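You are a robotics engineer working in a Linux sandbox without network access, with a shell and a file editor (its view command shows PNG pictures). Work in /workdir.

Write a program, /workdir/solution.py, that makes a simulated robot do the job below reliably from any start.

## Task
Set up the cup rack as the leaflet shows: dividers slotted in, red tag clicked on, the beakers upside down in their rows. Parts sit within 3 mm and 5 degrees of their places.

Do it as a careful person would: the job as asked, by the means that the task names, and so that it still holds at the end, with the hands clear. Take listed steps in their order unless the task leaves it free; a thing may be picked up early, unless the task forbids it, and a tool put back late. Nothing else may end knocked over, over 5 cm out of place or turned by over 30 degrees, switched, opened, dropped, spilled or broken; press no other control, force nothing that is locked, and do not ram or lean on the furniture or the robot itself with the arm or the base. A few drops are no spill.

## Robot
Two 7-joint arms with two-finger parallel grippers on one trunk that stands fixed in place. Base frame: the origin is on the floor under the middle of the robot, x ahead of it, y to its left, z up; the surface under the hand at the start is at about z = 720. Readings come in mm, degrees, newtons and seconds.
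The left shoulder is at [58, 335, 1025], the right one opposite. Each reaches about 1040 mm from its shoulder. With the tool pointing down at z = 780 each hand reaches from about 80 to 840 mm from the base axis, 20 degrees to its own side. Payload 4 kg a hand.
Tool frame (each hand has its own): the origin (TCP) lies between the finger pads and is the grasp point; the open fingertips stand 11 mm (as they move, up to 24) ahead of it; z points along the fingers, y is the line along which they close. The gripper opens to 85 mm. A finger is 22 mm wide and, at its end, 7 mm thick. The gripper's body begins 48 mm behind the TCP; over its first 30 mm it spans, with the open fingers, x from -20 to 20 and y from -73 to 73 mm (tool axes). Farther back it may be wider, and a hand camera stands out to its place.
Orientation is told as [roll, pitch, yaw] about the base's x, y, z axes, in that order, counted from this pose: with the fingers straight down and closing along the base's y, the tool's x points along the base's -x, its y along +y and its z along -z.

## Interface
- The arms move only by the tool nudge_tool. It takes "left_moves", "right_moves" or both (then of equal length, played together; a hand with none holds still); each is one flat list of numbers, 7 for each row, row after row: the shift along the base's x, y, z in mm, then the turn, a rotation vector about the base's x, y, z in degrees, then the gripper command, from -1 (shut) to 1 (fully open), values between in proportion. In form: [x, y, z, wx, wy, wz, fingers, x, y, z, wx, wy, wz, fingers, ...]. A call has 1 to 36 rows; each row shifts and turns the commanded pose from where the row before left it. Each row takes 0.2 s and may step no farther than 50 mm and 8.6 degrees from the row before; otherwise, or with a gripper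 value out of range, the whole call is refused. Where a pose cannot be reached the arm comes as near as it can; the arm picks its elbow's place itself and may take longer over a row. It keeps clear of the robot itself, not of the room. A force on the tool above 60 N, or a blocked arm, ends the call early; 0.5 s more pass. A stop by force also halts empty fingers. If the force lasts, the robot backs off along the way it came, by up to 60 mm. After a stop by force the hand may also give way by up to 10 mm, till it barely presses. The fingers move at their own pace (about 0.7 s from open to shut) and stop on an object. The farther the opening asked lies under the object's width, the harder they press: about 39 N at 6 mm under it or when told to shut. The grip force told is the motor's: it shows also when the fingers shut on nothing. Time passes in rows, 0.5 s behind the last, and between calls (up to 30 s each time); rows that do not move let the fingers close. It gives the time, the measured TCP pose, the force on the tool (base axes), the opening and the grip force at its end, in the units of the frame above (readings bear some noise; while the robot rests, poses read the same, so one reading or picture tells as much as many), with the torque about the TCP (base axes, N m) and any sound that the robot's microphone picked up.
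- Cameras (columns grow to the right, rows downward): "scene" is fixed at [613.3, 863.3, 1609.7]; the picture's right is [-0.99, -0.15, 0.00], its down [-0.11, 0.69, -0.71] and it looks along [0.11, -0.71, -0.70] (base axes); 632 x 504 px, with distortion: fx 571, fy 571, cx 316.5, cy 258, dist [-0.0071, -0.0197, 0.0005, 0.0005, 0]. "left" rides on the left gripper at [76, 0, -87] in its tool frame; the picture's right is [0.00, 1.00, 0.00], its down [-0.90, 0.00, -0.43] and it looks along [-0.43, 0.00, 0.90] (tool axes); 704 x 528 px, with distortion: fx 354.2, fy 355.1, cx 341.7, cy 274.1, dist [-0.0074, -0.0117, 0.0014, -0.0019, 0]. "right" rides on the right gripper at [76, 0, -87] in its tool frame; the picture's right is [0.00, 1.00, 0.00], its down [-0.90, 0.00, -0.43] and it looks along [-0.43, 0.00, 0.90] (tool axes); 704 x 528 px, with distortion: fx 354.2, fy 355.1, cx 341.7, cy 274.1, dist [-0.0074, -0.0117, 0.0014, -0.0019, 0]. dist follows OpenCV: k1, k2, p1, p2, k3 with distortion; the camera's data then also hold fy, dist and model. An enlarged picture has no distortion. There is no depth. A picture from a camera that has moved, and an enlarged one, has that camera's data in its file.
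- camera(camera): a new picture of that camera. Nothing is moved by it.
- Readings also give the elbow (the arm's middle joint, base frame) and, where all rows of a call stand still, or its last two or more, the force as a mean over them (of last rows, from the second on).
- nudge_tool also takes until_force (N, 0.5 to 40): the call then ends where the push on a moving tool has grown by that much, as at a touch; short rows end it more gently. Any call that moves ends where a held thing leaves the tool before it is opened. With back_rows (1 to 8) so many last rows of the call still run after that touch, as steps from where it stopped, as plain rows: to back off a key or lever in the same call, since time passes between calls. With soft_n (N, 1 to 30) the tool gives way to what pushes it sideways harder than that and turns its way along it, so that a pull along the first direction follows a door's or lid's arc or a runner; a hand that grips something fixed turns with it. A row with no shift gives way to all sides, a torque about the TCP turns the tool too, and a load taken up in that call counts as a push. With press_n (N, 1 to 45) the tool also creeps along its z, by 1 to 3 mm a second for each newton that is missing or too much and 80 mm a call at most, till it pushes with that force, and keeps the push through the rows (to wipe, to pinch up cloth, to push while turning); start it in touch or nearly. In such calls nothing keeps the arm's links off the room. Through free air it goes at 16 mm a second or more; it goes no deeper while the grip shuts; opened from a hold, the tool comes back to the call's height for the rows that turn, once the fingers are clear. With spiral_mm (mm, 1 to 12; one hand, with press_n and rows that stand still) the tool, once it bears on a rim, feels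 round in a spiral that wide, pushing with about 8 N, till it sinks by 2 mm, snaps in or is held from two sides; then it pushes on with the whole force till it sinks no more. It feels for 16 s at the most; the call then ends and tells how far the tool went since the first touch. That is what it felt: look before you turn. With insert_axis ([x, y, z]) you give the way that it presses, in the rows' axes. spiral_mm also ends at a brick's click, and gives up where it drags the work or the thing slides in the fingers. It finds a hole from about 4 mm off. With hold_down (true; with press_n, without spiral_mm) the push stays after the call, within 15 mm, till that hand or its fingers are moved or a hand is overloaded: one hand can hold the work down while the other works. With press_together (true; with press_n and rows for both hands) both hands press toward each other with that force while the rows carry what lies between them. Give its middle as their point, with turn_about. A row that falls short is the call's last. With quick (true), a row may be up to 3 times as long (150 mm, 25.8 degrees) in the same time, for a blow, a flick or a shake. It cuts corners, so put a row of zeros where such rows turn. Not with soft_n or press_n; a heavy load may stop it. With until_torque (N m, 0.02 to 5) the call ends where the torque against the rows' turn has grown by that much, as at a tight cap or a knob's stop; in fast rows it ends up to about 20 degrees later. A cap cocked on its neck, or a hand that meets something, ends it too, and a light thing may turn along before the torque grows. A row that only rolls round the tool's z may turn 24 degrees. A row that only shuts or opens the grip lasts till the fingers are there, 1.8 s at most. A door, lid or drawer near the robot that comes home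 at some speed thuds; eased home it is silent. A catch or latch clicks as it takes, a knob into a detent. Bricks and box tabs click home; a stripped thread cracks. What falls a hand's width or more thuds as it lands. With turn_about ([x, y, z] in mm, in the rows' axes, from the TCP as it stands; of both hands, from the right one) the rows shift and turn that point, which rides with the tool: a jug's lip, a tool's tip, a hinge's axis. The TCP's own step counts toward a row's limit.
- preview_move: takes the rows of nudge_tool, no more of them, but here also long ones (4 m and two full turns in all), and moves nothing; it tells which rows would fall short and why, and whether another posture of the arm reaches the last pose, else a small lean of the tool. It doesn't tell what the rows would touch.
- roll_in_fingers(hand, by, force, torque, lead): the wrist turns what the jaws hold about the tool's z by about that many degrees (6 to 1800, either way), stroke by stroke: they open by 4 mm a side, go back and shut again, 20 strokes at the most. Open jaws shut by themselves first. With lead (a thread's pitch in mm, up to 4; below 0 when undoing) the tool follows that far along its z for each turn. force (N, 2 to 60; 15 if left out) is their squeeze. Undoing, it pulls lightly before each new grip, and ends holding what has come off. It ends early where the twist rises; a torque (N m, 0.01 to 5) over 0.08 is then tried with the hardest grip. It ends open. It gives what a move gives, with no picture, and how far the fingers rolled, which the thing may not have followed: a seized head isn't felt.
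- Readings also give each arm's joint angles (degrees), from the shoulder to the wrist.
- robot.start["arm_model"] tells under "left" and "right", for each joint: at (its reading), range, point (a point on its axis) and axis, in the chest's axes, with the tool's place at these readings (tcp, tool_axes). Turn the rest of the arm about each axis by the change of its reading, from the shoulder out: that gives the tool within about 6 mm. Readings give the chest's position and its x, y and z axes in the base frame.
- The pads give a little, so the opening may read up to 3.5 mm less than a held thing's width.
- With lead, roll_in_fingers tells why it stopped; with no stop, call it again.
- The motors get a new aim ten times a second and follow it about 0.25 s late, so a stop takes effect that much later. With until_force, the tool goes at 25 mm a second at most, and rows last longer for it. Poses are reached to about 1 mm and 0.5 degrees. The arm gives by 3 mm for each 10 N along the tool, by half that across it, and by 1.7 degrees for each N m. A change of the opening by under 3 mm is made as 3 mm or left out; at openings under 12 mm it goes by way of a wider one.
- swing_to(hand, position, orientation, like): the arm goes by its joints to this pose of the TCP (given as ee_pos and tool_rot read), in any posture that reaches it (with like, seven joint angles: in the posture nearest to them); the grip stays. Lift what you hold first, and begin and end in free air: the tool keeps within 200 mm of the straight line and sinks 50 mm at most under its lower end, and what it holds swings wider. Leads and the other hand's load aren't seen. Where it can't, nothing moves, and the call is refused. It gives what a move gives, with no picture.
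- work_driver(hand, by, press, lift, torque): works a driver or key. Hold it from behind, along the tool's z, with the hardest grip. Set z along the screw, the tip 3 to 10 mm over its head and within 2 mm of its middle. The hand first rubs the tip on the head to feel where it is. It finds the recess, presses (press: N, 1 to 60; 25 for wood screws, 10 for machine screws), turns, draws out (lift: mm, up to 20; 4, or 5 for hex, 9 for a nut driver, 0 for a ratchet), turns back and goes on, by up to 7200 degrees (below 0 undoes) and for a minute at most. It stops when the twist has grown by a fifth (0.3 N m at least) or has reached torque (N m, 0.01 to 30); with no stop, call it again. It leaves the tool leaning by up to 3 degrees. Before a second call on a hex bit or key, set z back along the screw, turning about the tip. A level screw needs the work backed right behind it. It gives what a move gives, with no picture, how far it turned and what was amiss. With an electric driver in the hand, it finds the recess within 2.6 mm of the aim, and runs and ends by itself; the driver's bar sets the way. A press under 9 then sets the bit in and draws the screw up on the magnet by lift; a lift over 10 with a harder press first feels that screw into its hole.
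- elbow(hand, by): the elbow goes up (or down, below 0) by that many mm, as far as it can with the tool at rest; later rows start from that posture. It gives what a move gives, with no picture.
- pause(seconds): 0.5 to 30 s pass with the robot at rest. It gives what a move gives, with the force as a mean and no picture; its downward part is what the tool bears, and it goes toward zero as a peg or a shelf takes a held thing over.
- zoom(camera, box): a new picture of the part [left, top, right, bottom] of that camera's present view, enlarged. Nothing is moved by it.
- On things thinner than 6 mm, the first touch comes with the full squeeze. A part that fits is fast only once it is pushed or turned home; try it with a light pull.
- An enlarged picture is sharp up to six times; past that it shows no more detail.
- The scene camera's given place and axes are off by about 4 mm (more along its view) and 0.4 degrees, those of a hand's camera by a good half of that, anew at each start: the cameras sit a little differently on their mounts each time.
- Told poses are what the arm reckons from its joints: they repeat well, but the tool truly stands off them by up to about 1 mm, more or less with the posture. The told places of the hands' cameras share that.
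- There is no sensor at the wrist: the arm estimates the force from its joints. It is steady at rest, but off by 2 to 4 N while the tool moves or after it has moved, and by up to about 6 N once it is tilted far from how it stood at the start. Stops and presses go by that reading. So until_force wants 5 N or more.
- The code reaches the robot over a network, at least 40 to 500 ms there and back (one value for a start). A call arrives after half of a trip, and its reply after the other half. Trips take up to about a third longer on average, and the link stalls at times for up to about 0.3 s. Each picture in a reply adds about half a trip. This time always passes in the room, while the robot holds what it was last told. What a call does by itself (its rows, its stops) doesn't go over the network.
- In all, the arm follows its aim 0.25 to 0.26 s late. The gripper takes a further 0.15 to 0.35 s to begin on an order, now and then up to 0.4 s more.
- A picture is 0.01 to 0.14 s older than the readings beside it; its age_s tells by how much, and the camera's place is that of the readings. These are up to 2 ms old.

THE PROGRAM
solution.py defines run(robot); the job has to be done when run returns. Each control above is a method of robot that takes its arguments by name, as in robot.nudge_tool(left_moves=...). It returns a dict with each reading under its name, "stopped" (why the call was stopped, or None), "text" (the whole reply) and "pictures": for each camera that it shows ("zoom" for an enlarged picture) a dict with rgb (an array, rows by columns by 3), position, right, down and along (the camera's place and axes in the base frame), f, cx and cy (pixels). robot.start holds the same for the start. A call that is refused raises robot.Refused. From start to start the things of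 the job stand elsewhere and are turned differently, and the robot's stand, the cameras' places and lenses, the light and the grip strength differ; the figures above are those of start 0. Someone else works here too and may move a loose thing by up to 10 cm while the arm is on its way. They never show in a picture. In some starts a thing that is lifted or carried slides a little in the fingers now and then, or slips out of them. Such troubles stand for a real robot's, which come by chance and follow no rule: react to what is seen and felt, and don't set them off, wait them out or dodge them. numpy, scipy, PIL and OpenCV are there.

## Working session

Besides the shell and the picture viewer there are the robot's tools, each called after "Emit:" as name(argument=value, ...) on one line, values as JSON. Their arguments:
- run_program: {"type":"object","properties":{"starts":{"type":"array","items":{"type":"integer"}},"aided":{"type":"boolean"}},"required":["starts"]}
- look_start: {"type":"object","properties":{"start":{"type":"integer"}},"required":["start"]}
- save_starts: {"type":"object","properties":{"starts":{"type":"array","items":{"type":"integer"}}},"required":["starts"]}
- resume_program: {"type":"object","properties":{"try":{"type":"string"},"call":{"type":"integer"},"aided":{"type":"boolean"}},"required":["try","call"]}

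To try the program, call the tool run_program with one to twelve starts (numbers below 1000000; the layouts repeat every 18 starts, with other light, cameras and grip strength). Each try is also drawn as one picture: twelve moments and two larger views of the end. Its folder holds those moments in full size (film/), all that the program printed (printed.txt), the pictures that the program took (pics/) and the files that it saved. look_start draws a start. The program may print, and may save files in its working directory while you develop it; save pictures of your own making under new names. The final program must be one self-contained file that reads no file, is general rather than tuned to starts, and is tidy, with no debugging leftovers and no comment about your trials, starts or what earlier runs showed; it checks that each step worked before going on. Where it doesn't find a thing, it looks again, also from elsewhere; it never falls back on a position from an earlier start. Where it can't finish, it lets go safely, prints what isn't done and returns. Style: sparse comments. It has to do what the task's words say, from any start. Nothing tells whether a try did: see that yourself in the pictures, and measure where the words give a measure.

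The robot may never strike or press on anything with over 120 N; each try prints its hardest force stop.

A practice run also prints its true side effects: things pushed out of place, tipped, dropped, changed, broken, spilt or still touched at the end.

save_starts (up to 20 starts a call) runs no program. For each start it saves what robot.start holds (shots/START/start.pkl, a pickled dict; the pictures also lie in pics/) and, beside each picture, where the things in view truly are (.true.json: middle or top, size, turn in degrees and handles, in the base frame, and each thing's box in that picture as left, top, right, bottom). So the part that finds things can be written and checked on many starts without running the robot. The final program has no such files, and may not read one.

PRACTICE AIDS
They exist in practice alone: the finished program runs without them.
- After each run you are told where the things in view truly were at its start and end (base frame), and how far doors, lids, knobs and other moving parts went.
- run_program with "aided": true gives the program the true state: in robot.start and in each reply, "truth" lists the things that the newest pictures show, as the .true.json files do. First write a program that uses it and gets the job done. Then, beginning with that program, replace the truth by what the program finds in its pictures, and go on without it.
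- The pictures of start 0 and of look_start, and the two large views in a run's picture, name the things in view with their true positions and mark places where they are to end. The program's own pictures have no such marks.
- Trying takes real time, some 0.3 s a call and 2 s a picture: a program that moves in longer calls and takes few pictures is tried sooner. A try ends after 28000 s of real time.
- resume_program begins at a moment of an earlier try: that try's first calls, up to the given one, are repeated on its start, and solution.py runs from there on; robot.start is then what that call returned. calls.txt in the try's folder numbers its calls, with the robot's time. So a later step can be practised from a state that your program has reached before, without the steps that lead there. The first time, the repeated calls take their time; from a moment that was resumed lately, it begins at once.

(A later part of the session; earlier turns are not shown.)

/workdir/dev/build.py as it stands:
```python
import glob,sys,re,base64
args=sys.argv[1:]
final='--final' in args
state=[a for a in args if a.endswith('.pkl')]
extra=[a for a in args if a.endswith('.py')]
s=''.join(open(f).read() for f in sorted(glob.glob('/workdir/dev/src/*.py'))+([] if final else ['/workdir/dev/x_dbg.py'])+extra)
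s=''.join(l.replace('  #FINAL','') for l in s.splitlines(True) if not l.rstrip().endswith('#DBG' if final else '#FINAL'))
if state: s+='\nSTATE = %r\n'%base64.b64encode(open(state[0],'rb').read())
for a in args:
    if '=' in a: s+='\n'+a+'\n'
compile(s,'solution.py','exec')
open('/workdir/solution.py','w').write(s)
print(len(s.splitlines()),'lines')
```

```bash
cd /workdir && cat dev/src/i_job.py
```

```text
# ---------------------------------------------------------------- handling parts

# Expected errors along and about a part's own axes: as it is held, and as it sits in the rack.
HELD = {**dict.fromkeys(DIVIDERS, (6, 0.7, 6, 0.2, 5, 0.3)), **dict.fromkeys(ROWS, (4, 4, 2, 0, 0, 0)), "tag": (1, 3, 3, 8, 0.5, 0.5)}
SEATED = {**dict.fromkeys(DIVIDERS, (0.2, 0.5, 4, 0.5, 2, 0.2)), **dict.fromkeys(ROWS, (4, 4, 0.5, 0, 0, 0)), "tag": (2, 2, 3, 2, 2, 2)}
DOWN = [0.0, 0.0, -1.0]


@dataclass(eq=False)
class Load:
    """A part in the fingers; unless it was a stray, with its former pose and the tool's poses from there."""
    arm: Arm
    part: Part
    hold: Hold
    origin: np.ndarray = None
    path: list = None

    @property
    def held(self):
        return self.arm.width > self.arm.opening + 1.5

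    @property
    def pose(self):
        return self.arm.pose @ inverse(self.hold.pose)


class Hands(Survey):
    """Takes, carries and lets go of parts."""

    def __init__(self, robot):
        super().__init__(robot)
        self.load, self.rng = None, np.random.default_rng(0)

    def grip(self, arm, part, hold):
        """Goes the last bit to the part and closes on it."""
        grasp = part.pose @ hold.pose @ frame(1.2 * part.stray * Z)
        self.reach(arm, [grasp], SLOW, until_force=8)
        self.move(arm, [grasp], opening=hold.squeeze)
        if not -min(6, 0.6 * hold.width) < arm.width - hold.width < min(2.5 + 3 * part.stray, 0.75 * hold.width):
            raise Trouble("the fingers did not close on it")
        self.load = Load(arm, part, replace(hold, pose=inverse(part.pose) @ arm.pose, width=arm.width))
        arm.hanging = overhang(part, hold)

    def take(self, ways):
        """Picks a part up and brings it over its goal; gives that goal, or None if no way is open."""
        way = ways and self.approach(ways, ways[0].about[2].opening)
        if not way:
            return None
        world, arm, (part, goal, hold) = self.world, way.arm, way.about
        if part.stray:
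            self.rest(self.other(arm), way.beads)
        freedom = (4, 4, 2, 0, 0, 0) if part.kind in ROWS and not part.stray else STANDING
        view, screens = self.view(arm), world.solids(part)[1:]
        pose, share = fit_part([view], part, freedom, (6, 4, 2), screens, level=True)
        log("take", part.kind, arm.side, f"cost {way.cost:.1f}", show(part.pose), "->", show(pose), f"share {share:.2f}", "hold", show(hold.pose), hold.width)  #DBG
        self.mark(part.kind, part.place)
        if share > 0.55:
            part.pose = pose
        elif not (part.stray and coloured(view, part, screens)):
            world.loose.remove(part)
            self.stands = [spot for spot in self.stands if not close_to(spot, [part.place], 10)]
            raise Trouble("it is not where it was taken to be")
        grasp = part.pose @ hold.pose
        world.tried.append(grasp)
        self.reach(arm, [backed(grasp, 30)], opening=hold.opening)
        self.grip(arm, part, hold)
        rise = 0 if almost_there(part, goal) else headroom(world, part, hold, way.poses[2:5])
        path = [raised(pose, rise) for pose in way.poses[2:5]]
        path[0] = frame((grasp - way.poses[1])[:3, 3] * [1, 1, 0]) @ path[0]
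        world.loose.remove(part)
        if not part.stray:
            self.load.origin, self.load.path = part.pose, path
            if part.kind in DIVIDERS and not self.in_rack(part.place):
                world.clips += clip_solids(part.pose)
        log("  gripped at", self.clock)  #DBG
        self.reach(arm, [raised(grasp, min(50 if part.stray else 15, path[0][2, 3] - grasp[2, 3]))], SLOW, until_force=25)
        world.tried.pop()
        self.reach(arm, path, LADEN)
        return goal

    def take_anyhow(self, part, goals):
        """Takes a part with whatever hold there is."""
        choices = list(any_holds(part, self.world.solids(part), self.world.parts(part)))
        return self.take(transfers(self.world, self.arms, part, goals, choices))

    def drag(self, part):
        """Draws a part into the open."""
        way = self.approach(drags(self.world, self.arms, part), 0)
        if way is None:
            raise Trouble("no arm can get at it")
        arm, (_, touch, end) = way.arm, way.poses
        log("drag", show(touch), (end - touch)[:3, 3])  #DBG
        self.reach(arm, [raised(touch, 15)])
        self.move(arm, [raised(touch, -5)], SLOW, until_force=5)
        self.move(arm, [frame((end - touch)[:3, 3]) @ arm.aim], SLOW, press_n=7, insert_axis=DOWN)
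        self.reach(arm, [raised(arm.aim, 40)], LADEN)
        self.mark(part.kind, part.place + (end - touch)[:3, 3])

    def hand_over(self, goals):
        """Passes the load to the other hand, unless it turns out to be upside down."""
        load, part = self.load, self.load.part
        giver, taker = load.arm, self.other(load.arm)
        self.rest(taker)
        pose, hold, lookout = meeting(self.world, giver, taker, part, load.hold, goals, self.rng)
        log("hand over", show(pose), show(hold.pose))  #DBG
        for arm, tool in ((giver, pose @ load.hold.pose), (taker, lookout)):
            way = plan(self.world, [Way(arm, [tool])], self.arms, firm=True, swings=False)
            if way is None:
                raise Trouble("the hands can't meet")
            self.enter(way, FULL_OPENING if arm is taker else None)
        try:
            views = [self.view(giver), self.view(taker)]
            part.pose, share = fit_from_afar(lambda at: fit_part(views, replace(part, pose=at), part.freedom(5), (8, 5, 3), slack=2),
                                             load.pose, part.freedom(12), 0.8)
            log("  in the air", show(inverse(load.pose) @ part.pose), share)  #DBG
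            if share < 0.35:
                raise Trouble("it is not in the fingers as it should be")
            load.hold.pose = inverse(part.pose) @ giver.pose
            if part.kind in DIVIDERS and upside_down(views, part, []):
                load.hold.pose = FLIP @ load.hold.pose
                return
            part.pose, _ = fit_part(views[1:], part, (2, 2, 2, 0, 0, 0), (4, 3))
            self.reach(taker, [part.pose @ hold.pose @ frame(-55 * Z)], LADEN, hold.opening + 12, until_force=8)
            self.grip(taker, part, hold)
        finally:
            idle = self.other(self.load.arm)
            idle.hanging = 0.0
            self.move(idle, [idle.aim], opening=min(max(idle.width + 20, 30), FULL_OPENING))
            self.reach(idle, [idle.aim @ frame(-60 * Z)], (10, 2))
            self.move(idle, [idle.aim @ frame(-50 * Z)])
            self.rest(idle)

    def carry(self, goals, regrip):
        """Brings the load over one of the goals, from hand to hand as far as need be; gives that goal."""
        self.load.part.stray, self.load.path = True, None
        self.load.arm.hanging = overhang(self.load.part, self.load.hold)
        for attempt in range(6):
            try:
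                if regrip or attempt:
                    self.hand_over(goals)
            except Trouble as trouble:
                log("  hand over failed:", trouble)  #DBG
                if not self.load.held:
                    raise trouble
            arm, part, hold = self.load.arm, self.load.part, self.load.hold
            cost_at = hold_costs(self.world, part)
            ways = [Way(arm, [raised(aloft(arm, part, goal, hold), 25), goal @ hold.pose], cost_at(arm, goal, hold), goal) for goal in goals]
            way = self.approach([way for way in ways if way.cost < np.inf])
            if way:
                return way.about
        raise Trouble("no arm can bring it there")

    def lower(self, target, by, force):
        """Lowers the held part towards a height over its target; gives the height at which it ends."""
        arm = self.load.arm
        self.move(arm, [raised(arm.aim, target[2, 3] + by - arm.aim[2, 3])], SLOW, until_force=force)
        if not self.load.held:
            raise Trouble("it left the fingers")
        return arm.pose[2, 3] - target[2, 3]

    def feel_in(self, target):
        """Feels for the slot under the part; gives the height at which it ends, infinite if it slid off to the side."""
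        arm = self.load.arm
        self.move(arm, [arm.aim], press_n=12, spiral_mm=3, insert_axis=DOWN)
        miss = arm.pose[:3, 3] - target[:3, 3]
        return miss[2] if np.linalg.norm(miss[:2]) < 5 else np.inf

    def release(self):
        arm, opening = self.load.arm, self.load.hold.opening
        push = arm.pose[2, 3] - arm.aim[2, 3]
        if push > 3:
            self.move(arm, [raised(arm.aim, push - 1.5)], SLOW)
        self.move(arm, [arm.aim], opening=opening)
        self.load, arm.hanging = None, 0.0
        self.reach(arm, [backed(arm.aim, 30)], (10, 2))
        self.reach(arm, [clear_of(arm, raised(arm.aim, 10), 0)])

    def set_down(self, goal):
        """Lets the held part go on the table or a tray."""
        arm, kind = self.load.arm, self.load.part.kind
        target = goal @ self.load.hold.pose
        self.reach(arm, [raised(target, arm.aim[2, 3] - target[2, 3]), raised(target, 25)], LADEN, until_force=10)
        if self.lower(target, -2, 7) > 8 and kind in DIVIDERS:
            self.feel_in(target)
        self.mark(kind, goal[:3, 3])
        self.release()

    def put_back(self):
        """Returns the load the way it came; a stray, or what can't be returned, is laid aside."""
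        load, arm = self.load, self.load.arm
        path, load.path = load.path, None
        if load.held and path:
            passed = np.argmin([np.dot(apart(arm.aim, pose), (1, 3)) for pose in path])
            self.reach(arm, [raised(arm.aim, max(0, path[passed][2, 3] - arm.aim[2, 3])), *path[passed::-1]], LADEN)
            return self.set_down(load.origin)
        if load.held:
            self.lay_aside()
        self.mark(load.part.kind, load.pose[:3, 3] * [1, 1, 0] + (TABLE + 15) * Z)
        self.release()

    def lay_aside(self):
        """Lowers the load onto a tray, or a divider into the rack, where there is most room."""
        load, arm, world = self.load, self.load.arm, self.world
        arm.hanging = overhang(replace(load.part, stray=True), load.hold)
        spots = [store + [x, y, 0] for store in self.stores.values() for x, y in grid((-50, 0, 50), (-60, 0, 60))]
        spots += [world.rack[:3, 3] + 50 * Z] * (load.part.kind in DIVIDERS)
        ways = [Way(arm, [lifted(tool_pose(spot, heading(spot - arm.shoulder), 10), arm.hanging)], 300 / max(clearance(spot, world.parts()), 10))
                for spot in spots]
        try:
            self.approach(ways)
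        finally:
            if load.held:
                self.move(arm, [raised(arm.aim, TABLE - load.part.outskirts(load.pose)[:, 2].min())], SLOW, until_force=6)

    def clear_hands(self):
        """Puts back what is still held, and lifts the open hands."""
        if self.load:
            self.put_back()
        for arm in self.arms:
            arm.hanging = 0.0
            if lifted(arm.aim)[2, 3] > arm.aim[2, 3] + 1:
                self.move(arm, [arm.aim], opening=min(max(arm.opening, arm.width + 10), FULL_OPENING))
                self.reach(arm, [backed(arm.aim, 20), clear_of(arm, backed(arm.aim, 25), 0)], LADEN)


# ---------------------------------------------------------------- the job

class Job(Hands):
    def refit_rack(self, view, screens=()):
        """The rack as this view shows it; its mesh and rim may mislead a single fit, so the dividers have a say."""
        screens, rack = self.world.parts() + list(screens), self.world.rack
        level = frame((*rack[:2, 3], TABLE), heading(rack[:3, 0]) * Z)
        fits, dividers = [], [seat for seat in self.world.seats if seat.filled and seat.kind in DIVIDERS]
        for shifts, lifts in ((range(-6, 7, 3), [0]), (range(-16, 17, 4), [0]), (range(-8, 9, 4), (-7, 7))):
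            poses, shares = zip(*(fit_rack(view, level @ frame(shift), screens) for shift in grid(shifts, shifts, lifts)))
            merits = np.array([share - 0.005 * apart(pose, level)[0] for pose, share in zip(poses, shares)])
            for seat in dividers:
                edges = outline(view, seat.kind, level @ seat.pose)
                edges = edges.only(view.shows(apply(level @ seat.pose, edges.points), screens, 0))
                if len(edges.points) > 20:
                    merits += 0.2 * contrast(view, edges, [pose @ seat.pose for pose in poses])
            fits.append(max(zip(merits, shares, poses), key=lambda f: f[0]))
            _, share, pose = max(fits, key=lambda f: f[0])
            if share > 0.65:
                break
        log("  rack", show(pose), f"share {share:.2f}")  #DBG
        return pose if share > 0.5 else None

    def side_view(self, arm, points, across):
        """Brings the other hand's camera to where it sees the points, roughly along `across`."""
        other, target = self.other(arm), points.mean(0)
        screens = arm.solids() + self.world.solids()

        def drawback(eye):
            sight = unit(target - eye)
            return 10 * hidden(eye, points, screens, 2).mean() + 6 * (1 - abs(sight @ across)) + np.linalg.norm(target - eye) / 200

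        ways = []
        for azimuth, slant, distance in itertools.product(range(0, 360, 15), (30, 45, 58, 70), (260, 350, 450, 600)):
            eye = target - distance * tool_pose(target, azimuth, slant)[:3, 2]
            poses = [aimed(eye, target, azimuth + turn) for turn in (-22, 0, 22)]
            poses = [p for p in poses if in_reach(other, [p]) and lifted(p)[2, 3] == p[2, 3]]
            ways += [Way(other, [p], cost) for cost in ([drawback(eye)] if poses else []) for p in poses]
        way = plan(self.world, ways, self.arms, firm=True, spare=np.vstack([arm.now, arm.now - 60 * Z]), swings=False)
        pixel = other.lens.project(local(other.pose, target))
        aiming = (abs(pixel / other.lens.size - [0.5, 0.35]) < 0.3).all()
        log("  side view", way and (way.poses[0][:3, 3], round(way.cost, 1)), "now", aiming, round(drawback(apply(other.pose, CAMERA)), 1))  #DBG
        if way and not (aiming and drawback(apply(other.pose, CAMERA)) < way.cost):
            self.enter(way, FULL_OPENING)

    def rack_views(self, arm, part, both):
        """Views of a part near the rack, which is measured anew: the hand's own, and with `both` the other's."""
        world, views = self.world, [self.view(arm)]
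        rack = self.refit_rack(views[0], [part.solid()])
        if rack is None:
            raise Trouble("the rack is no longer where it was")
        world.rack = rack
        if both:
            points = part.outskirts()
            view = self.view(self.other(arm), np.vstack([points + 25 * Z, points - 50 * Z]))
            seen = self.refit_rack(view, [part.solid()]) if view.shows(points).mean() > 0.25 else None
            if seen is not None:
                view.shift(rack @ inverse(seen))
                views.append(view)
        return views

    def sight_held(self, wary):
        """Measures how the part sits in the fingers, if `wary` a beaker's lean too; tells whether it is upright."""
        load, arm, part = self.load, self.load.arm, self.load.part
        part.pose, freedom, both = load.pose, np.array(HELD[part.kind]), wary or part.kind not in ROWS
        if both:
            self.side_view(arm, part.outskirts(), arm.pose[:3, 1])
        views = self.rack_views(arm, part, both)
        if wary and part.kind in ROWS and load.held:
            pose, share = fit_lean(views, part, arm.pose[:3, 1])
            if share > 0.5 and pose[2, 2] < np.cos(np.radians(3.5)):
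                load.hold.pose = inverse(pose) @ arm.pose
                return False
            views = views[:1]
        pose, share = fit_from_afar(lambda at: fit_part(views, replace(part, pose=at), freedom, (8, 5, 3, 1.5)), part.pose, 2 * freedom, 0.65)
        if part.kind not in ROWS and len(views) == 1:
            # One view tells little about the distance.
            sight = unit(part.place - views[0].eye)
            pose = frame((part.place - pose[:3, 3]) @ sight * sight) @ pose
        log("  held", show(inverse(part.pose) @ pose), f"share {share:.2f} views {len(views)}")  #DBG
        if share < 0.45 or not load.held:
            raise Trouble("it is not in the fingers as it should be")
        part.pose, load.hold.pose = pose, inverse(pose) @ arm.pose
        if part.kind in DIVIDERS and upside_down(views, part, arm.solids()):
            load.hold.pose = FLIP @ load.hold.pose
            return False
        return True

    def press_home(self):
        """Pushes the tag harder and harder, giving way to the side, till it is heard to snap."""
        arm = self.load.arm
        start, idle = arm.aim, arm.force
        for _ in range(10):
            push = arm.force - idle
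            reply = self.move(arm, [frame((*0.15 * push[:2], -3)) @ arm.aim], (1.5, 2))
            snapped = any(word in heard(reply) for word in ("snap", "click"))
            if snapped or reply["stopped"] or arm.force[2] - idle[2] > 50:
                break
        self.move(arm, [placed_at(start, arm.pose[:3, 3])], SLOW)
        return snapped

    def insert(self, goal):
        """Lowers the held part into its seat; tells whether it went home."""
        arm, kind = self.load.arm, self.load.part.kind
        target = goal @ self.load.hold.pose
        height = arm.aim[2, 3] - target[2, 3]
        over = raised(target, min(height, 25 if kind == "tag" else 52))
        self.reach(arm, [raised(target, height), over], LADEN)
        if kind in ROWS:
            if height > 10 and self.lower(target, 6, 8) > 15:
                return False
            self.settle(arm, target)
            return self.lower(target, -3, 7) < 15
        self.settle(arm, over)
        height = self.lower(target, -2, 8)
        for _ in range(2):
            height = self.feel_in(target) if 8 < height < np.inf else height
        log("  height", height)  #DBG
        return height <= 8 and (self.press_home() if kind == "tag" else self.lower(target, -8, 18) < 7)

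    def goals(self, seat):
        return [self.world.rack @ seat.pose @ turn for turn in alike(seat.kind)]

    def ways_to(self, seat, parts):
        goals = [(0.0, goal) for goal in self.goals(seat)]
        return [way for part in parts for way in transfers(self.world, self.arms, part, goals, holds(seat.kind))]

    def effort(self, seat, tag):
        way = None if tag.stray else plan(self.world, self.ways_to(seat, [tag]), self.arms)
        return way.cost if way else np.inf

    def ready_tag(self, seat):
        """Finds the tag, and lays it otherwise if it can't well be brought onto the tongue as it lies."""
        world = self.world
        for tries_left in (3, 2, 1, 0):
            world.loose = [p for p in world.loose if p.kind != "tag"]
            tag = self.find("tag")
            if tag is None:
                raise Absence("it was not found")
            effort = self.effort(seat, tag)
            log("effort", effort)  #DBG
            if effort < 10 or not tries_left:
                return
            world.loose.remove(tag)
            spots = [np.array([x, y, TABLE + 6]) for x, y, _ in apply(world.rack, grid((-90, -20, 25), [-150], [0]))]
            spots = [tag.place] * (not tag.stray) + [p for p in spots if clearance(p + 10 * Z, world.solids()[1:]) > 12]
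            poses = [frame(spot, (heading(world.rack[:3, 0]) + turn) * Z) @ frame(turn=90 * X) for spot in spots for turn in range(0, 360, 30)]
            efforts = [self.effort(seat, Part("tag", pose)) for pose in poses]
            world.loose.append(tag)
            log("efforts", np.reshape(efforts, (-1, 12)))  #DBG
            goals = [(efforts[k], poses[k] @ turn) for k in np.argsort(efforts)[:10] if efforts[k] < effort - 2 for turn in alike("tag")]
            if not goals:
                return
            goal = self.take_anyhow(tag, goals)
            self.drag(tag) if goal is None else self.set_down(goal)

    def free(self, part):
        """Makes room round a part that can't be gripped."""
        standing = [p for p in self.loose(ROWS) if not p.stray and close_to(p.place, [part.place], 100)]
        if part.kind in ROWS and standing:
            nearest = min(standing, key=lambda p: np.linalg.norm(p.place - part.place))
            self.fill(next(s for s in self.world.seats if s.kind == nearest.kind and not s.filled), [nearest])
        else:
            self.drag(part)

    def candidates(self, seat):
        """The parts that may go into the seat; only the nearest if some are in the way."""
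        if seat.kind == "tag":
            self.ready_tag(seat)
        parts = sorted(self.loose([seat.kind]), key=lambda p: np.linalg.norm(local(self.world.rack @ seat.pose, p.place)))
        if not parts:
            raise Absence("it was not found")
        return [p for p in parts if p.stray or self.in_rack(p.place)][:1] or parts

    def fetch(self, seat, parts):
        """Brings one of the parts over the seat; gives the pose that it is to have there."""
        goal = self.take(self.ways_to(seat, parts))
        if goal is not None:
            return goal
        if seat.kind == "tag":
            raise Trouble("no arm can bring it there")
        parts[0].stray = True
        if self.take_anyhow(parts[0], [(0.0, parts[0].pose)]) is None:
            self.free(parts[0])
            raise Trouble("it had to be freed first")
        return self.carry(self.goals(seat), regrip=True)

    def fill(self, seat, parts):
        world = self.world
        inside = inverse(world.rack) @ self.fetch(seat, parts)
        wary = self.load.part.stray
        for _ in range(4 if seat.kind in ROWS else 3):
            arm, part, over = self.load.arm, self.load.part, self.load.arm.aim
            part.stray, arm.hanging = False, 2 * part.half[2]
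            if not self.sight_held(wary):
                inside = inverse(world.rack) @ self.carry(self.goals(seat), regrip=False)
            elif self.insert(world.rack @ inside):
                break
            else:
                self.reach(arm, [raised(arm.aim, over[2, 3] - arm.aim[2, 3])], (10, 2))
                wary = True
        else:
            raise Trouble("it does not go in")
        self.release()
        self.mark(seat.kind, apply(world.rack, inside[:3, 3]))
        views = self.rack_views(arm, Part(seat.kind, world.rack @ inside), seat.kind not in ROWS)
        if not self.confirm(seat, views):
            raise Trouble("it is not to be seen in its place")

    def confirm(self, seat, views):
        """Tells whether the views show the seat's part there; a beaker that stands too far off is loose again."""
        part = Part(seat.kind, self.world.rack @ seat.pose)
        seat.filled = False
        pose, share = fit_part(views, part, SEATED[seat.kind], (6, 4, 2), [] if seat.kind in ROWS else self.world.solids())
        log("seated", seat.name, show(inverse(part.pose) @ pose), f"share {share:.2f}")  #DBG
        there = share > 0.5 and (part.outskirts(pose) - part.outskirts())[:, 2].max() < 6
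        if there and seat.kind in ROWS and np.linalg.norm((pose - part.pose)[:2, 3]) > seat.play:
            self.world.loose.append(Part(seat.kind, pose))
            seat.play = min(seat.play + 0.15, 2.6)
        else:
            seat.filled = there
        return there

    def survey_rack(self):
        """A view of the rack from above, in which it is measured anew."""
        view = self.look_down(self.world.rack[:3, 3] + 50 * Z)
        rack = view and self.refit_rack(view)
        if rack is None:
            return self.locate_rack(self.world.rack[:3, 3])
        self.world.rack = rack
        self.note_patches(view)
        return view

    def recover(self, seat):
        """Frees the hands and takes stock of the rack and of the parts that are due."""
        self.clear_hands()
        self.world.loose = [p for p in self.world.loose if not self.in_rack(p.place) and p.kind != "tag"]
        view = self.survey_rack()
        if seat.kind == "tag":
            return
        kinds = ROWS if seat.kind in ROWS else DIVIDERS
        self.note(self.look_down(self.stores[kinds]), kinds)
        self.note(view, kinds)
        for kind in sorted(kinds, key=lambda k: k != seat.kind):
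            while self.missing([kind]) > 0 and self.find(kind):
                pass

    def complete(self, seat):
        """Fills the seat, taking stock anew after whatever goes wrong."""
        troubled, patience = False, 14
        troubled = not seat.filled and globals().pop("RECOVER", False)  #DBG
        while patience > 0 and not seat.filled:
            try:
                if troubled:
                    self.recover(seat)
                self.fill(seat, self.candidates(seat))
                troubled, patience = False, patience - 1
            except Exception as trouble:
                print(f"{seat.name}: {trouble}")
                if not isinstance(trouble, Trouble): import traceback; log(traceback.format_exc()); print("Traceback")  #DBG
                log(f"TROUBLE {seat.name}: {trouble}")  #DBG
                checkpoint(self, "trouble")  #DBG
                troubled, patience = True, patience - getattr(trouble, "weight", 1)
        if not seat.filled:
            raise Trouble(f"the {seat.name} could not be put in")

    def assemble(self):
        """Fills the seats in their order, and in the end sets right the beakers that were nudged."""
        for seat in self.world.seats:
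            if not seat.filled: checkpoint(self)  #DBG
            self.complete(seat)
            if globals().get("UNTIL") == seat.name: return  #DBG
        checkpoint(self)  #DBG
        for _ in range(3):
            view = self.survey_rack()
            beakers = [s for s in self.world.seats if s.filled and s.kind in ROWS]
            for seat in beakers:
                self.confirm(seat, [view])
            if all(seat.filled for seat in beakers):
                return
            for seat in beakers:
                self.complete(seat)

    def withdraw(self):
        self.clear_hands()
        for arm in self.arms:
            self.rest(arm)


def run(robot):
    job = Job(robot)  #FINAL
    job = begin(robot)  #DBG
    try:
        if job.world.rack is None:  #DBG
            job.take_stock()  #DBG
        job.take_stock()  #FINAL
        job.assemble()
        audit(job)  #DBG
    except Exception as trouble:
        print(f"stopped: {trouble}")
        import traceback; log(traceback.format_exc()); print("Traceback")  #DBG
    try:
        job.withdraw()
    except Trouble as trouble:
        print(f"the hands may not be clear: {trouble}")
    undone = [seat.name for seat in job.world.seats if not seat.filled]
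    print("not done: " + ", ".join(undone) if undone else "the rack is set up")
```

```bash
cd /workdir && python3 dev/build.py --final && sed -n 1,420p solution.py
```

```text
2310 lines
"""Sets up the cup rack as its leaflet shows: dividers, red tag, then the beakers row by row.

Poses are 4x4 matrices in the base frame; lengths are in mm and angles in degrees.
"""
import functools
import itertools
from dataclasses import dataclass, replace

import cv2
import numpy as np
from scipy import ndimage
from scipy.spatial import ConvexHull
from scipy.spatial.transform import Rotation

TABLE = 720.0
SIDES = ("left", "right")
X, Y, Z = np.eye(3)


# ---------------------------------------------------------------- geometry

def frame(place=(0, 0, 0), turn=(0, 0, 0)):
    pose = np.eye(4)
    pose[:3, :3] = cv2.Rodrigues(np.radians(np.asarray(turn, float)))[0]
    pose[:3, 3] = place
    return pose


def apply(pose, points):
    return np.asarray(points, float) @ pose[:3, :3].T + pose[:3, 3]


def local(pose, points):
    return (np.asarray(points, float) - pose[:3, 3]) @ pose[:3, :3]


def inverse(pose):
    return np.linalg.inv(pose)


def raised(pose, height):
    return frame(height * Z) @ pose


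def placed_at(pose, place):
    return frame(np.asarray(place) - pose[:3, 3]) @ pose


def pivoted(pose, point, turn):
    return frame(point, turn) @ frame(-np.asarray(point)) @ pose


def unit(v):
    return v / np.maximum(np.linalg.norm(v, axis=-1, keepdims=True), 1e-9)


def heading(v):
    return np.degrees(np.arctan2(v[1], v[0]))


def step_between(a, b):
    """Shift and rotation vector, in the base axes, that lead from pose a to pose b."""
    turn = Rotation.from_matrix(b[..., :3, :3] @ np.swapaxes(a[..., :3, :3], -1, -2))
    return b[..., :3, 3] - a[..., :3, 3], turn.as_rotvec(degrees=True)


def apart(a, b):
    return tuple(np.linalg.norm(v) for v in step_between(a, b))


def close_to(place, others, within):
    """Whether, seen from above, the place is that close to one of the others."""
    return any(np.linalg.norm((place - other)[:2]) < within for other in others)


def grid(*ranges):
    return np.stack(np.meshgrid(*ranges, indexing="ij"), -1).reshape(-1, len(ranges))


@dataclass(eq=False)
class Solid:
    """A box, or with a taper the cone inside it."""
    pose: np.ndarray
    half: np.ndarray
    taper: float = 0.0

    def distance(self, points):
        p = local(self.pose, points)
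        if self.taper:
            radius = self.half[0] - self.taper * np.clip(p[..., 2] + self.half[2], 0, 2 * self.half[2])
            d = np.stack([np.hypot(p[..., 0], p[..., 1]) - radius, abs(p[..., 2]) - self.half[2]], -1)
        else:
            d = abs(p) - self.half
        return np.linalg.norm(np.maximum(d, 0), axis=-1) + np.minimum(d.max(-1), 0)

    def entry(self, eye, rays, margin=0.0):
        """How far along each ray it begins, a cone counted as a cylinder; infinite where it is missed."""
        start, half, way = local(self.pose, eye), self.half + margin, rays @ self.pose[:3, :3] + 1e-9
        a, b = (-half - start) / way, (half - start) / way
        enter, leave = np.minimum(a, b).max(-1), np.maximum(a, b).min(-1)
        if self.taper:
            speed = (way[..., :2] ** 2).sum(-1)
            nearest = -(way[..., :2] @ start[:2]) / speed
            chord = np.sqrt(np.maximum(nearest ** 2 + (half[0] ** 2 - start[:2] @ start[:2]) / speed, 0))
            enter, leave = np.maximum(enter, nearest - chord), np.minimum(leave, nearest + chord)
        return np.where((enter < leave) & (leave > 0), enter, np.inf)

    def skin(self, spacing):
        p = grid(*[np.linspace(-h, h, int(np.ceil(2 * h / spacing)) + 1) for h in self.half])
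        p = p[(abs(p) > self.half - 1e-6).any(1)]
        if self.taper:
            radius = self.half[0] - self.taper * (p[:, 2:] + self.half[2])
            p[:, :2] *= np.minimum(1, radius / np.maximum(np.hypot(p[:, :1], p[:, 1:2]), 1e-6))
        return apply(self.pose, p)


def block(pose, xs, ys, zs):
    ends = np.array([xs, ys, zs], float)
    return Solid(pose @ frame(ends.mean(1)), abs(ends[:, 1] - ends[:, 0]) / 2)


def clearance(points, solids):
    return np.min([s.distance(points) for s in solids], axis=0)


def depths(eye, rays, solids, margin=0.0):
    return functools.reduce(np.minimum, (s.entry(eye, rays, margin) for s in solids), np.full(len(rays), np.inf))


def hidden(eye, points, solids, margin=0.0):
    return depths(eye, points - eye, solids, margin) < 0.995


# ---------------------------------------------------------------- the things

# The rack's frame lies under its middle: x along the rows, y from the tag's side to the back.
RACK_HALF, RACK_WALL, RACK_FLOOR, RACK_RIM = np.array([142.5, 108.0]), 6.0, 8.0, 54.0
MESH = (RACK_HALF - RACK_WALL) / [12, 9]
PITCH = 69.0
TONGUE = np.array([100.0, -117.0])
LEDGE, LEDGE_TOP, TONGUE_TOP = np.array([100.0, -116.5]), 34.0, 49.0
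TRAY_HALF, TRAY_FLOOR, TRAY_RIM = np.array([147.5, 112.5]), 6.0, 17.0
RING = (15.5, 18.7)
ROWS = ("brown", "green", "white")
DIVIDERS = ("long", "short")
# A part's frame lies in its middle, with z up as it sits in the rack.
HALF = {"long": (135.5, 1.5, 21), "short": (101, 1.5, 21), "tag": (15, 6, 15), **dict.fromkeys(ROWS, (28, 28, 37))}
TAPER = 0.085
FLIP = np.diag([1.0, -1.0, -1.0, 1.0])
NOTCHES = {"long": grid((-PITCH, 0, PITCH), [0], [12]), "short": grid((-PITCH / 2, PITCH / 2), [0], [-12])}


def ring(count):
    angle = np.linspace(0, 2 * np.pi, count, endpoint=False)
    return np.c_[np.cos(angle), np.sin(angle), 0 * angle]


@functools.cache
def corners(kind):
    half = np.array(HALF[kind], float)
    if kind in ROWS:
        return np.vstack([ring(24) * (half[0] - TAPER * (z + half[2])) + z * Z for z in (-half[2], half[2] - 1)])
    signs = grid((-1, 1), (-1, 1), (-1, 1))
    if kind in DIVIDERS:
        return np.vstack([signs * (half - 3 * axis) for axis in (X, Z)])
    rounding = np.where(signs[:, 2:] > 0, 0.9, 0.4)
    return np.vstack([signs * (half - rounding * (1 - axis)) for axis in (X, Y, Z)])


@functools.cache
def surface(kind, count):
    """Points spread evenly over a part, and their normals."""
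    hull = ConvexHull(corners(kind))
    a, b, c = hull.points[hull.simplices].transpose(1, 0, 2)
    areas = np.cumsum(np.linalg.norm(np.cross(b - a, c - a), axis=1))
    k = np.searchsorted(areas, (np.arange(count) + 0.5) / count * areas[-1])
    u, v = np.sort(np.arange(count)[:, None] * [0.7549, 0.5698] % 1).T[..., None]
    return u * a[k] + (v - u) * b[k] + (1 - v) * c[k], hull.equations[k, :3]


@dataclass(eq=False)
class Part:
    """A stray is a part that doesn't stand or lie as it did at first."""
    kind: str
    pose: np.ndarray
    stray: bool = False

    @property
    def half(self):
        return np.array(HALF[self.kind], float)

    @property
    def place(self):
        return self.pose[:3, 3]

    def solid(self, pose=None):
        return Solid(self.pose if pose is None else pose, self.half, TAPER if self.kind in ROWS else 0.0)

    def freedom(self, play):
        """Shifts along and turns about its axes that move its ends by about `play`."""
        return np.r_[np.full(3, play), np.degrees(play / np.sqrt((self.half ** 2).sum() - self.half ** 2))]

    def outskirts(self, pose=None):
        return apply(self.pose if pose is None else pose, corners(self.kind))


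@dataclass(eq=False)
class Seat:
    """Where a part belongs, in the rack's frame, and how far off a beaker may be left there."""
    name: str
    kind: str
    pose: np.ndarray
    filled: bool = False
    play: float = 1.7


def seats():
    level = RACK_FLOOR + 21
    for name, row in (("back", 0.5), ("front", -0.5)):
        yield Seat(f"{name} long divider", "long", frame((0, row * PITCH, level)))
    for name, column in (("right", 1), ("middle", 0), ("left", -1)):
        yield Seat(f"{name} short divider", "short", frame((column * PITCH, 0, level), 90 * Z))
    yield Seat("red tag", "tag", frame((*TONGUE, LEDGE_TOP + 15)))
    for row, colour in enumerate(ROWS):
        for column in range(4):
            place = ((column - 1.5) * PITCH, (1 - row) * PITCH, RACK_FLOOR + 37)
            yield Seat(f"{colour} beaker {column + 1}", colour, frame(place))


def rim_solids(pose, half, wall, height):
    (a, b), (c, d) = half, half - wall
    spans = [((-a, a), (k * d, k * b)) for k in (-1, 1)] + [((k * c, k * a), (-b, b)) for k in (-1, 1)]
    return [block(pose, xs, ys, (0, height)) for xs, ys in spans]


def rack_solids(pose):
    return rim_solids(pose, RACK_HALF, RACK_WALL, RACK_RIM) + [
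        block(pose, *(LEDGE[:, None] + [[-18, 18], [-8.5, 8.5]]), (LEDGE_TOP - 4, LEDGE_TOP)),
        block(pose, *(TONGUE[:, None] + [[-11, 11], [-2, 2]]), (LEDGE_TOP, TONGUE_TOP)),
        block(pose, (-RACK_HALF[0], RACK_HALF[0]), (-RACK_HALF[1], RACK_HALF[1]), (0, RACK_FLOOR))]


def tray_solids(pose):
    return rim_solids(pose, TRAY_HALF, 4.0, TRAY_RIM) + [Solid(raised(pose, 3), np.r_[TRAY_HALF, 3])]


def clip_solids(divider):
    return [block(divider, (x - 8, x + 8), (-5.5, 5.5), (-21, -7)) for x in (-65, 65)]


# ---------------------------------------------------------------- the robot's shape and kinematics

CAMERA = np.array([76.0, 0.0, -87.0])
CAMERA_LEAN = 25.5
WRIST = 309.5
FULL_OPENING = 85.0
TOOL_DOWN = np.diag([-1.0, 1.0, -1.0])


def tool_pose(place, towards, tilt):
    """The tool with its camera on the side `towards` and its fingers leaning that way by `tilt`."""
    return frame(place, towards * Z) @ frame(turn=-tilt * Y) @ frame(turn=180 * X)


def fingertip(opening):
    return float(np.interp(opening, [25, 40, 55, 70, 85], [24.5, 23, 20.5, 16.5, 11]))


def jaw_solids(pose, opening):
    w, tip = opening / 2, fingertip(opening)
    solids = [block(pose, (-20, 20), (-40, 40), (-92, -48))]
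    for k in (-1, 1):
        solids += [block(pose, (-11, 11), (k * w, k * (w + 7)), (tip - 38, tip)),
                   block(pose, (-11, 11), (k * (w + 7), k * (w + 13)), (tip - 40, tip - 6)),
                   block(pose, (-15, 15), (k * w, k * (w + 32)), (tip - 60, tip - 42)),
                   block(pose, (-19, 19), (k * w / 2, k * (64 + w / 4)), (-92, tip - 60))]
    return solids


def hand_solids(pose, opening):
    return jaw_solids(pose, opening) + [
        block(pose, (-38, 38), (-38, 38), (-200, -92)), block(pose, (-55, -28), (-18, 18), (-123, -82)),
        block(pose, (64, 102), (-20, 20), (-118, -82)), block(pose, (38, 83), (-50, 50), (-178, -130))]


HAND_BEADS = np.array([[0, 0, 0, 26], [0, 40, -55, 36], [0, -40, -55, 36], [0, 0, -120, 52], [82, 0, -100, 27],
                       [58, 25, -155, 33], [58, -25, -155, 33], [0, 0, -185, 42], [0, 0, -245, 44]], float)
UPPER_ARM, FOREARM = np.array([0.35, 0.6, 0.8, 1.0]), np.array([0.25, 0.5, 0.75, 1.0])
BEAD_RADII = np.r_[np.full(4, 50.0), np.full(4, 47.0), HAND_BEADS[:, 3]]
TRUNK = [block(np.eye(4), (-80, 30), (-50, 50), (0, 1700)), block(np.eye(4), (-80, 80), (-90, 90), (1400, 1600)),
         block(np.eye(4), (-100, 180), (-470, 470), (0, 745))]


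class Arm:
    """One arm's kinematics, for many postures at once, and its latest readings."""

    def __init__(self, side, start):
        model, chest = start["arm_model"][side], np.array(start["chest position"], float)
        self.side = side
        self.zero, self.limits = np.array(model["at"], float), np.array(model["range"], float)
        self.pivots, self.axes = np.array(model["point"]) + chest, unit(np.array(model["axis"], float))
        self.tool = frame(np.array(model["tcp"]) + chest)
        self.tool[:3, :3] = Rotation.from_matrix(np.array(model["tool_axes"]).T).as_matrix()
        self.shoulder = self.pivots[1]
        self.lens, self.camera_error, self.calibrated = View(start["pictures"][side]), np.zeros(3), False
        self.hanging = 0.0
        self.read(start)
        self.aim, self.opening = self.pose, self.width
        self.calibrate(start["pictures"][side])
        self.lens.shift(inverse(self.pose))

    def calibrate(self, picture):
        """Measures where the camera sits, in the first picture that shows the open fingers clearly."""
        error = None if self.calibrated or self.width < 80 else camera_error(View(picture), self.pose, self.width)
        if error is not None:
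            self.camera_error, self.calibrated = error, True

    def read(self, reply):
        if f"{self.side}_ee_pos" in reply:
            self.pose = frame(reply[f"{self.side}_ee_pos"])
            self.pose[:3, :3] = Rotation.from_euler("xyz", reply[f"{self.side}_tool_rot"], degrees=True).as_matrix() @ TOOL_DOWN
            self.joints = np.array(reply[f"{self.side}_joint angles"], float)
            self.width = reply[f"{self.side}_gripper_width"]
            self.force = np.array(reply[f"{self.side}_ft_force"], float)

    def chain(self, joints):
        """Tool poses, joint points and joint axes for rows of joint angles."""
        angle = np.radians(joints - self.zero)[..., None, None]
        turn, shift = np.tile(np.eye(3), (len(joints), 1, 1)), np.zeros((len(joints), 3))
        points, axes = [], []
        for i, (pivot, axis) in enumerate(zip(self.pivots, self.axes)):
            points.append(turn @ pivot + shift)
            axes.append(turn @ axis)
            cross = np.cross(np.eye(3), axis)
            turn = turn @ (np.eye(3) + np.sin(angle[:, i]) * cross + (1 - np.cos(angle[:, i])) * cross @ cross)
            shift = points[-1] - turn @ pivot
        pose = np.tile(np.eye(4), (len(joints), 1, 1))
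        pose[:, :3, :3], pose[:, :3, 3] = turn @ self.tool[:3, :3], turn @ self.tool[:3, 3] + shift
        return pose, np.stack(points, 1), np.stack(axes, 1)

    def solve(self, joints, goals, rounds):
        """Least joint motion towards the goals, as the arm itself moves; gives the joints and what is left."""
        for _ in range(rounds):
            pose, points, axes = self.chain(joints)
            shift, turn = step_between(pose, goals)
            miss = np.c_[shift, 300 * np.radians(turn)]
            jacobian = np.concatenate([np.cross(axes, pose[:, None, :3, 3] - points), 300 * axes], 2)
            normal = jacobian.transpose(0, 2, 1) @ jacobian + 100 * np.eye(6)
            move = np.degrees(jacobian @ np.linalg.solve(normal, miss[..., None]))[..., 0]
            joints = joints + move / np.maximum(1, abs(move).max(1, keepdims=True) / 20)
        return joints, np.linalg.norm(miss, axis=1)

    def trace(self, joints, paths):
        """Joint angles along straight runs between the poses of each path, and whether it stays in reach."""
        track, reached = [joints], np.ones(len(joints), bool)
        for k in range(paths.shape[1] - 1):
            shift, turn = step_between(paths[:, k], paths[:, k + 1])
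            count = int(max(np.linalg.norm(shift, axis=1).max() / 35, np.linalg.norm(turn, axis=1).max() / 10)) + 1
            for t in np.arange(1, count + 1) / count:
                goals = paths[:, k].copy()
                goals[:, :3, 3] += t * shift
                goals[:, :3, :3] = Rotation.from_rotvec(t * turn, degrees=True).as_matrix() @ goals[:, :3, :3]
                joints, miss = self.solve(joints, goals, 3)
                reached &= miss < 3
                track.append(joints)
        return np.stack(track, 1), reached

    def postures(self, goals):
        """Several postures for each goal: (goals, postures, joints) and which of them reach it."""
        seeds = np.array([[0, 40, swivel, 70, roll, bend, 0] for swivel in (-60, -25, 0, 25, 60)
                          for roll, bend in ((0, 45), (90, 45), (-90, 45), (0, -30))], float)
        joints, goals = np.tile(seeds, (len(goals), 1)), np.repeat(goals, len(seeds), 0)
        _, points, _ = self.chain(joints)
        wanted = goals[:, :3, 3] - WRIST * goals[:, :3, 2] - self.shoulder
        joints[:, 0] = (heading(wanted.T) - heading((points[:, 5] - self.shoulder).T)) * self.axes[0, 2]
        joints, miss = self.solve(joints, goals, 25)
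        return ((joints + 180) % 360 - 180).reshape(-1, len(seeds), 7), miss.reshape(-1, len(seeds)) < 1

    def slack(self, joints):
        """Degrees to the nearest end of a joint's range."""
        return np.minimum(joints - self.limits[:, 0], self.limits[:, 1] - joints).min(-1)

    def beads(self, joints):
        """Middles of the balls that stand for the arm, for rows of joint angles."""
        pose, points, _ = self.chain(np.atleast_2d(joints))
        shoulder, elbow, wrist = (points[:, None, i] for i in (1, 3, 5))
        hand = HAND_BEADS[:, :3] @ pose[:, :3, :3].transpose(0, 2, 1) + pose[:, None, :3, 3]
        return np.concatenate([shoulder + (elbow - shoulder) * UPPER_ARM[:, None],
                               elbow + (wrist - elbow) * FOREARM[:, None], hand], 1)

    @property
    def now(self):
        return self.beads(self.joints)

    def solids(self):
        links = [Solid(frame(p), np.full(3, 0.9 * r)) for p, r in zip(self.now[0], BEAD_RADII)]
        return hand_solids(self.pose, self.width) + links[:8] + links[-2:]


def bead_gaps(a, b):
    """Gaps between each ball of one track and the nearest ball of another."""
    d = np.linalg.norm(a[:, :, None] - b.reshape(-1, 3), axis=-1) - np.tile(BEAD_RADII, len(b))
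    return d.min(-1) - BEAD_RADII


# ---------------------------------------------------------------- pictures

class View:
    """A picture with its camera."""

    def __init__(self, picture, shift=0.0, screens=()):
        self.rgb = np.asarray(picture["rgb"], np.float32)[..., :3]
        self.eye = np.asarray(picture["position"], float) + shift
        u, _, v = np.linalg.svd(np.array([picture[k] for k in ("right", "down", "along")], float).T)
        self.axes = u @ v
        self.focal = np.array([picture["f"], picture.get("fy", picture["f"])], float)
        self.middle = np.array([picture["cx"], picture["cy"]], float)
        self.dist = np.array(picture.get("dist", np.zeros(5)), float)
        self.size = np.array(self.rgb.shape[1::-1])
        self.screens = list(screens)
```

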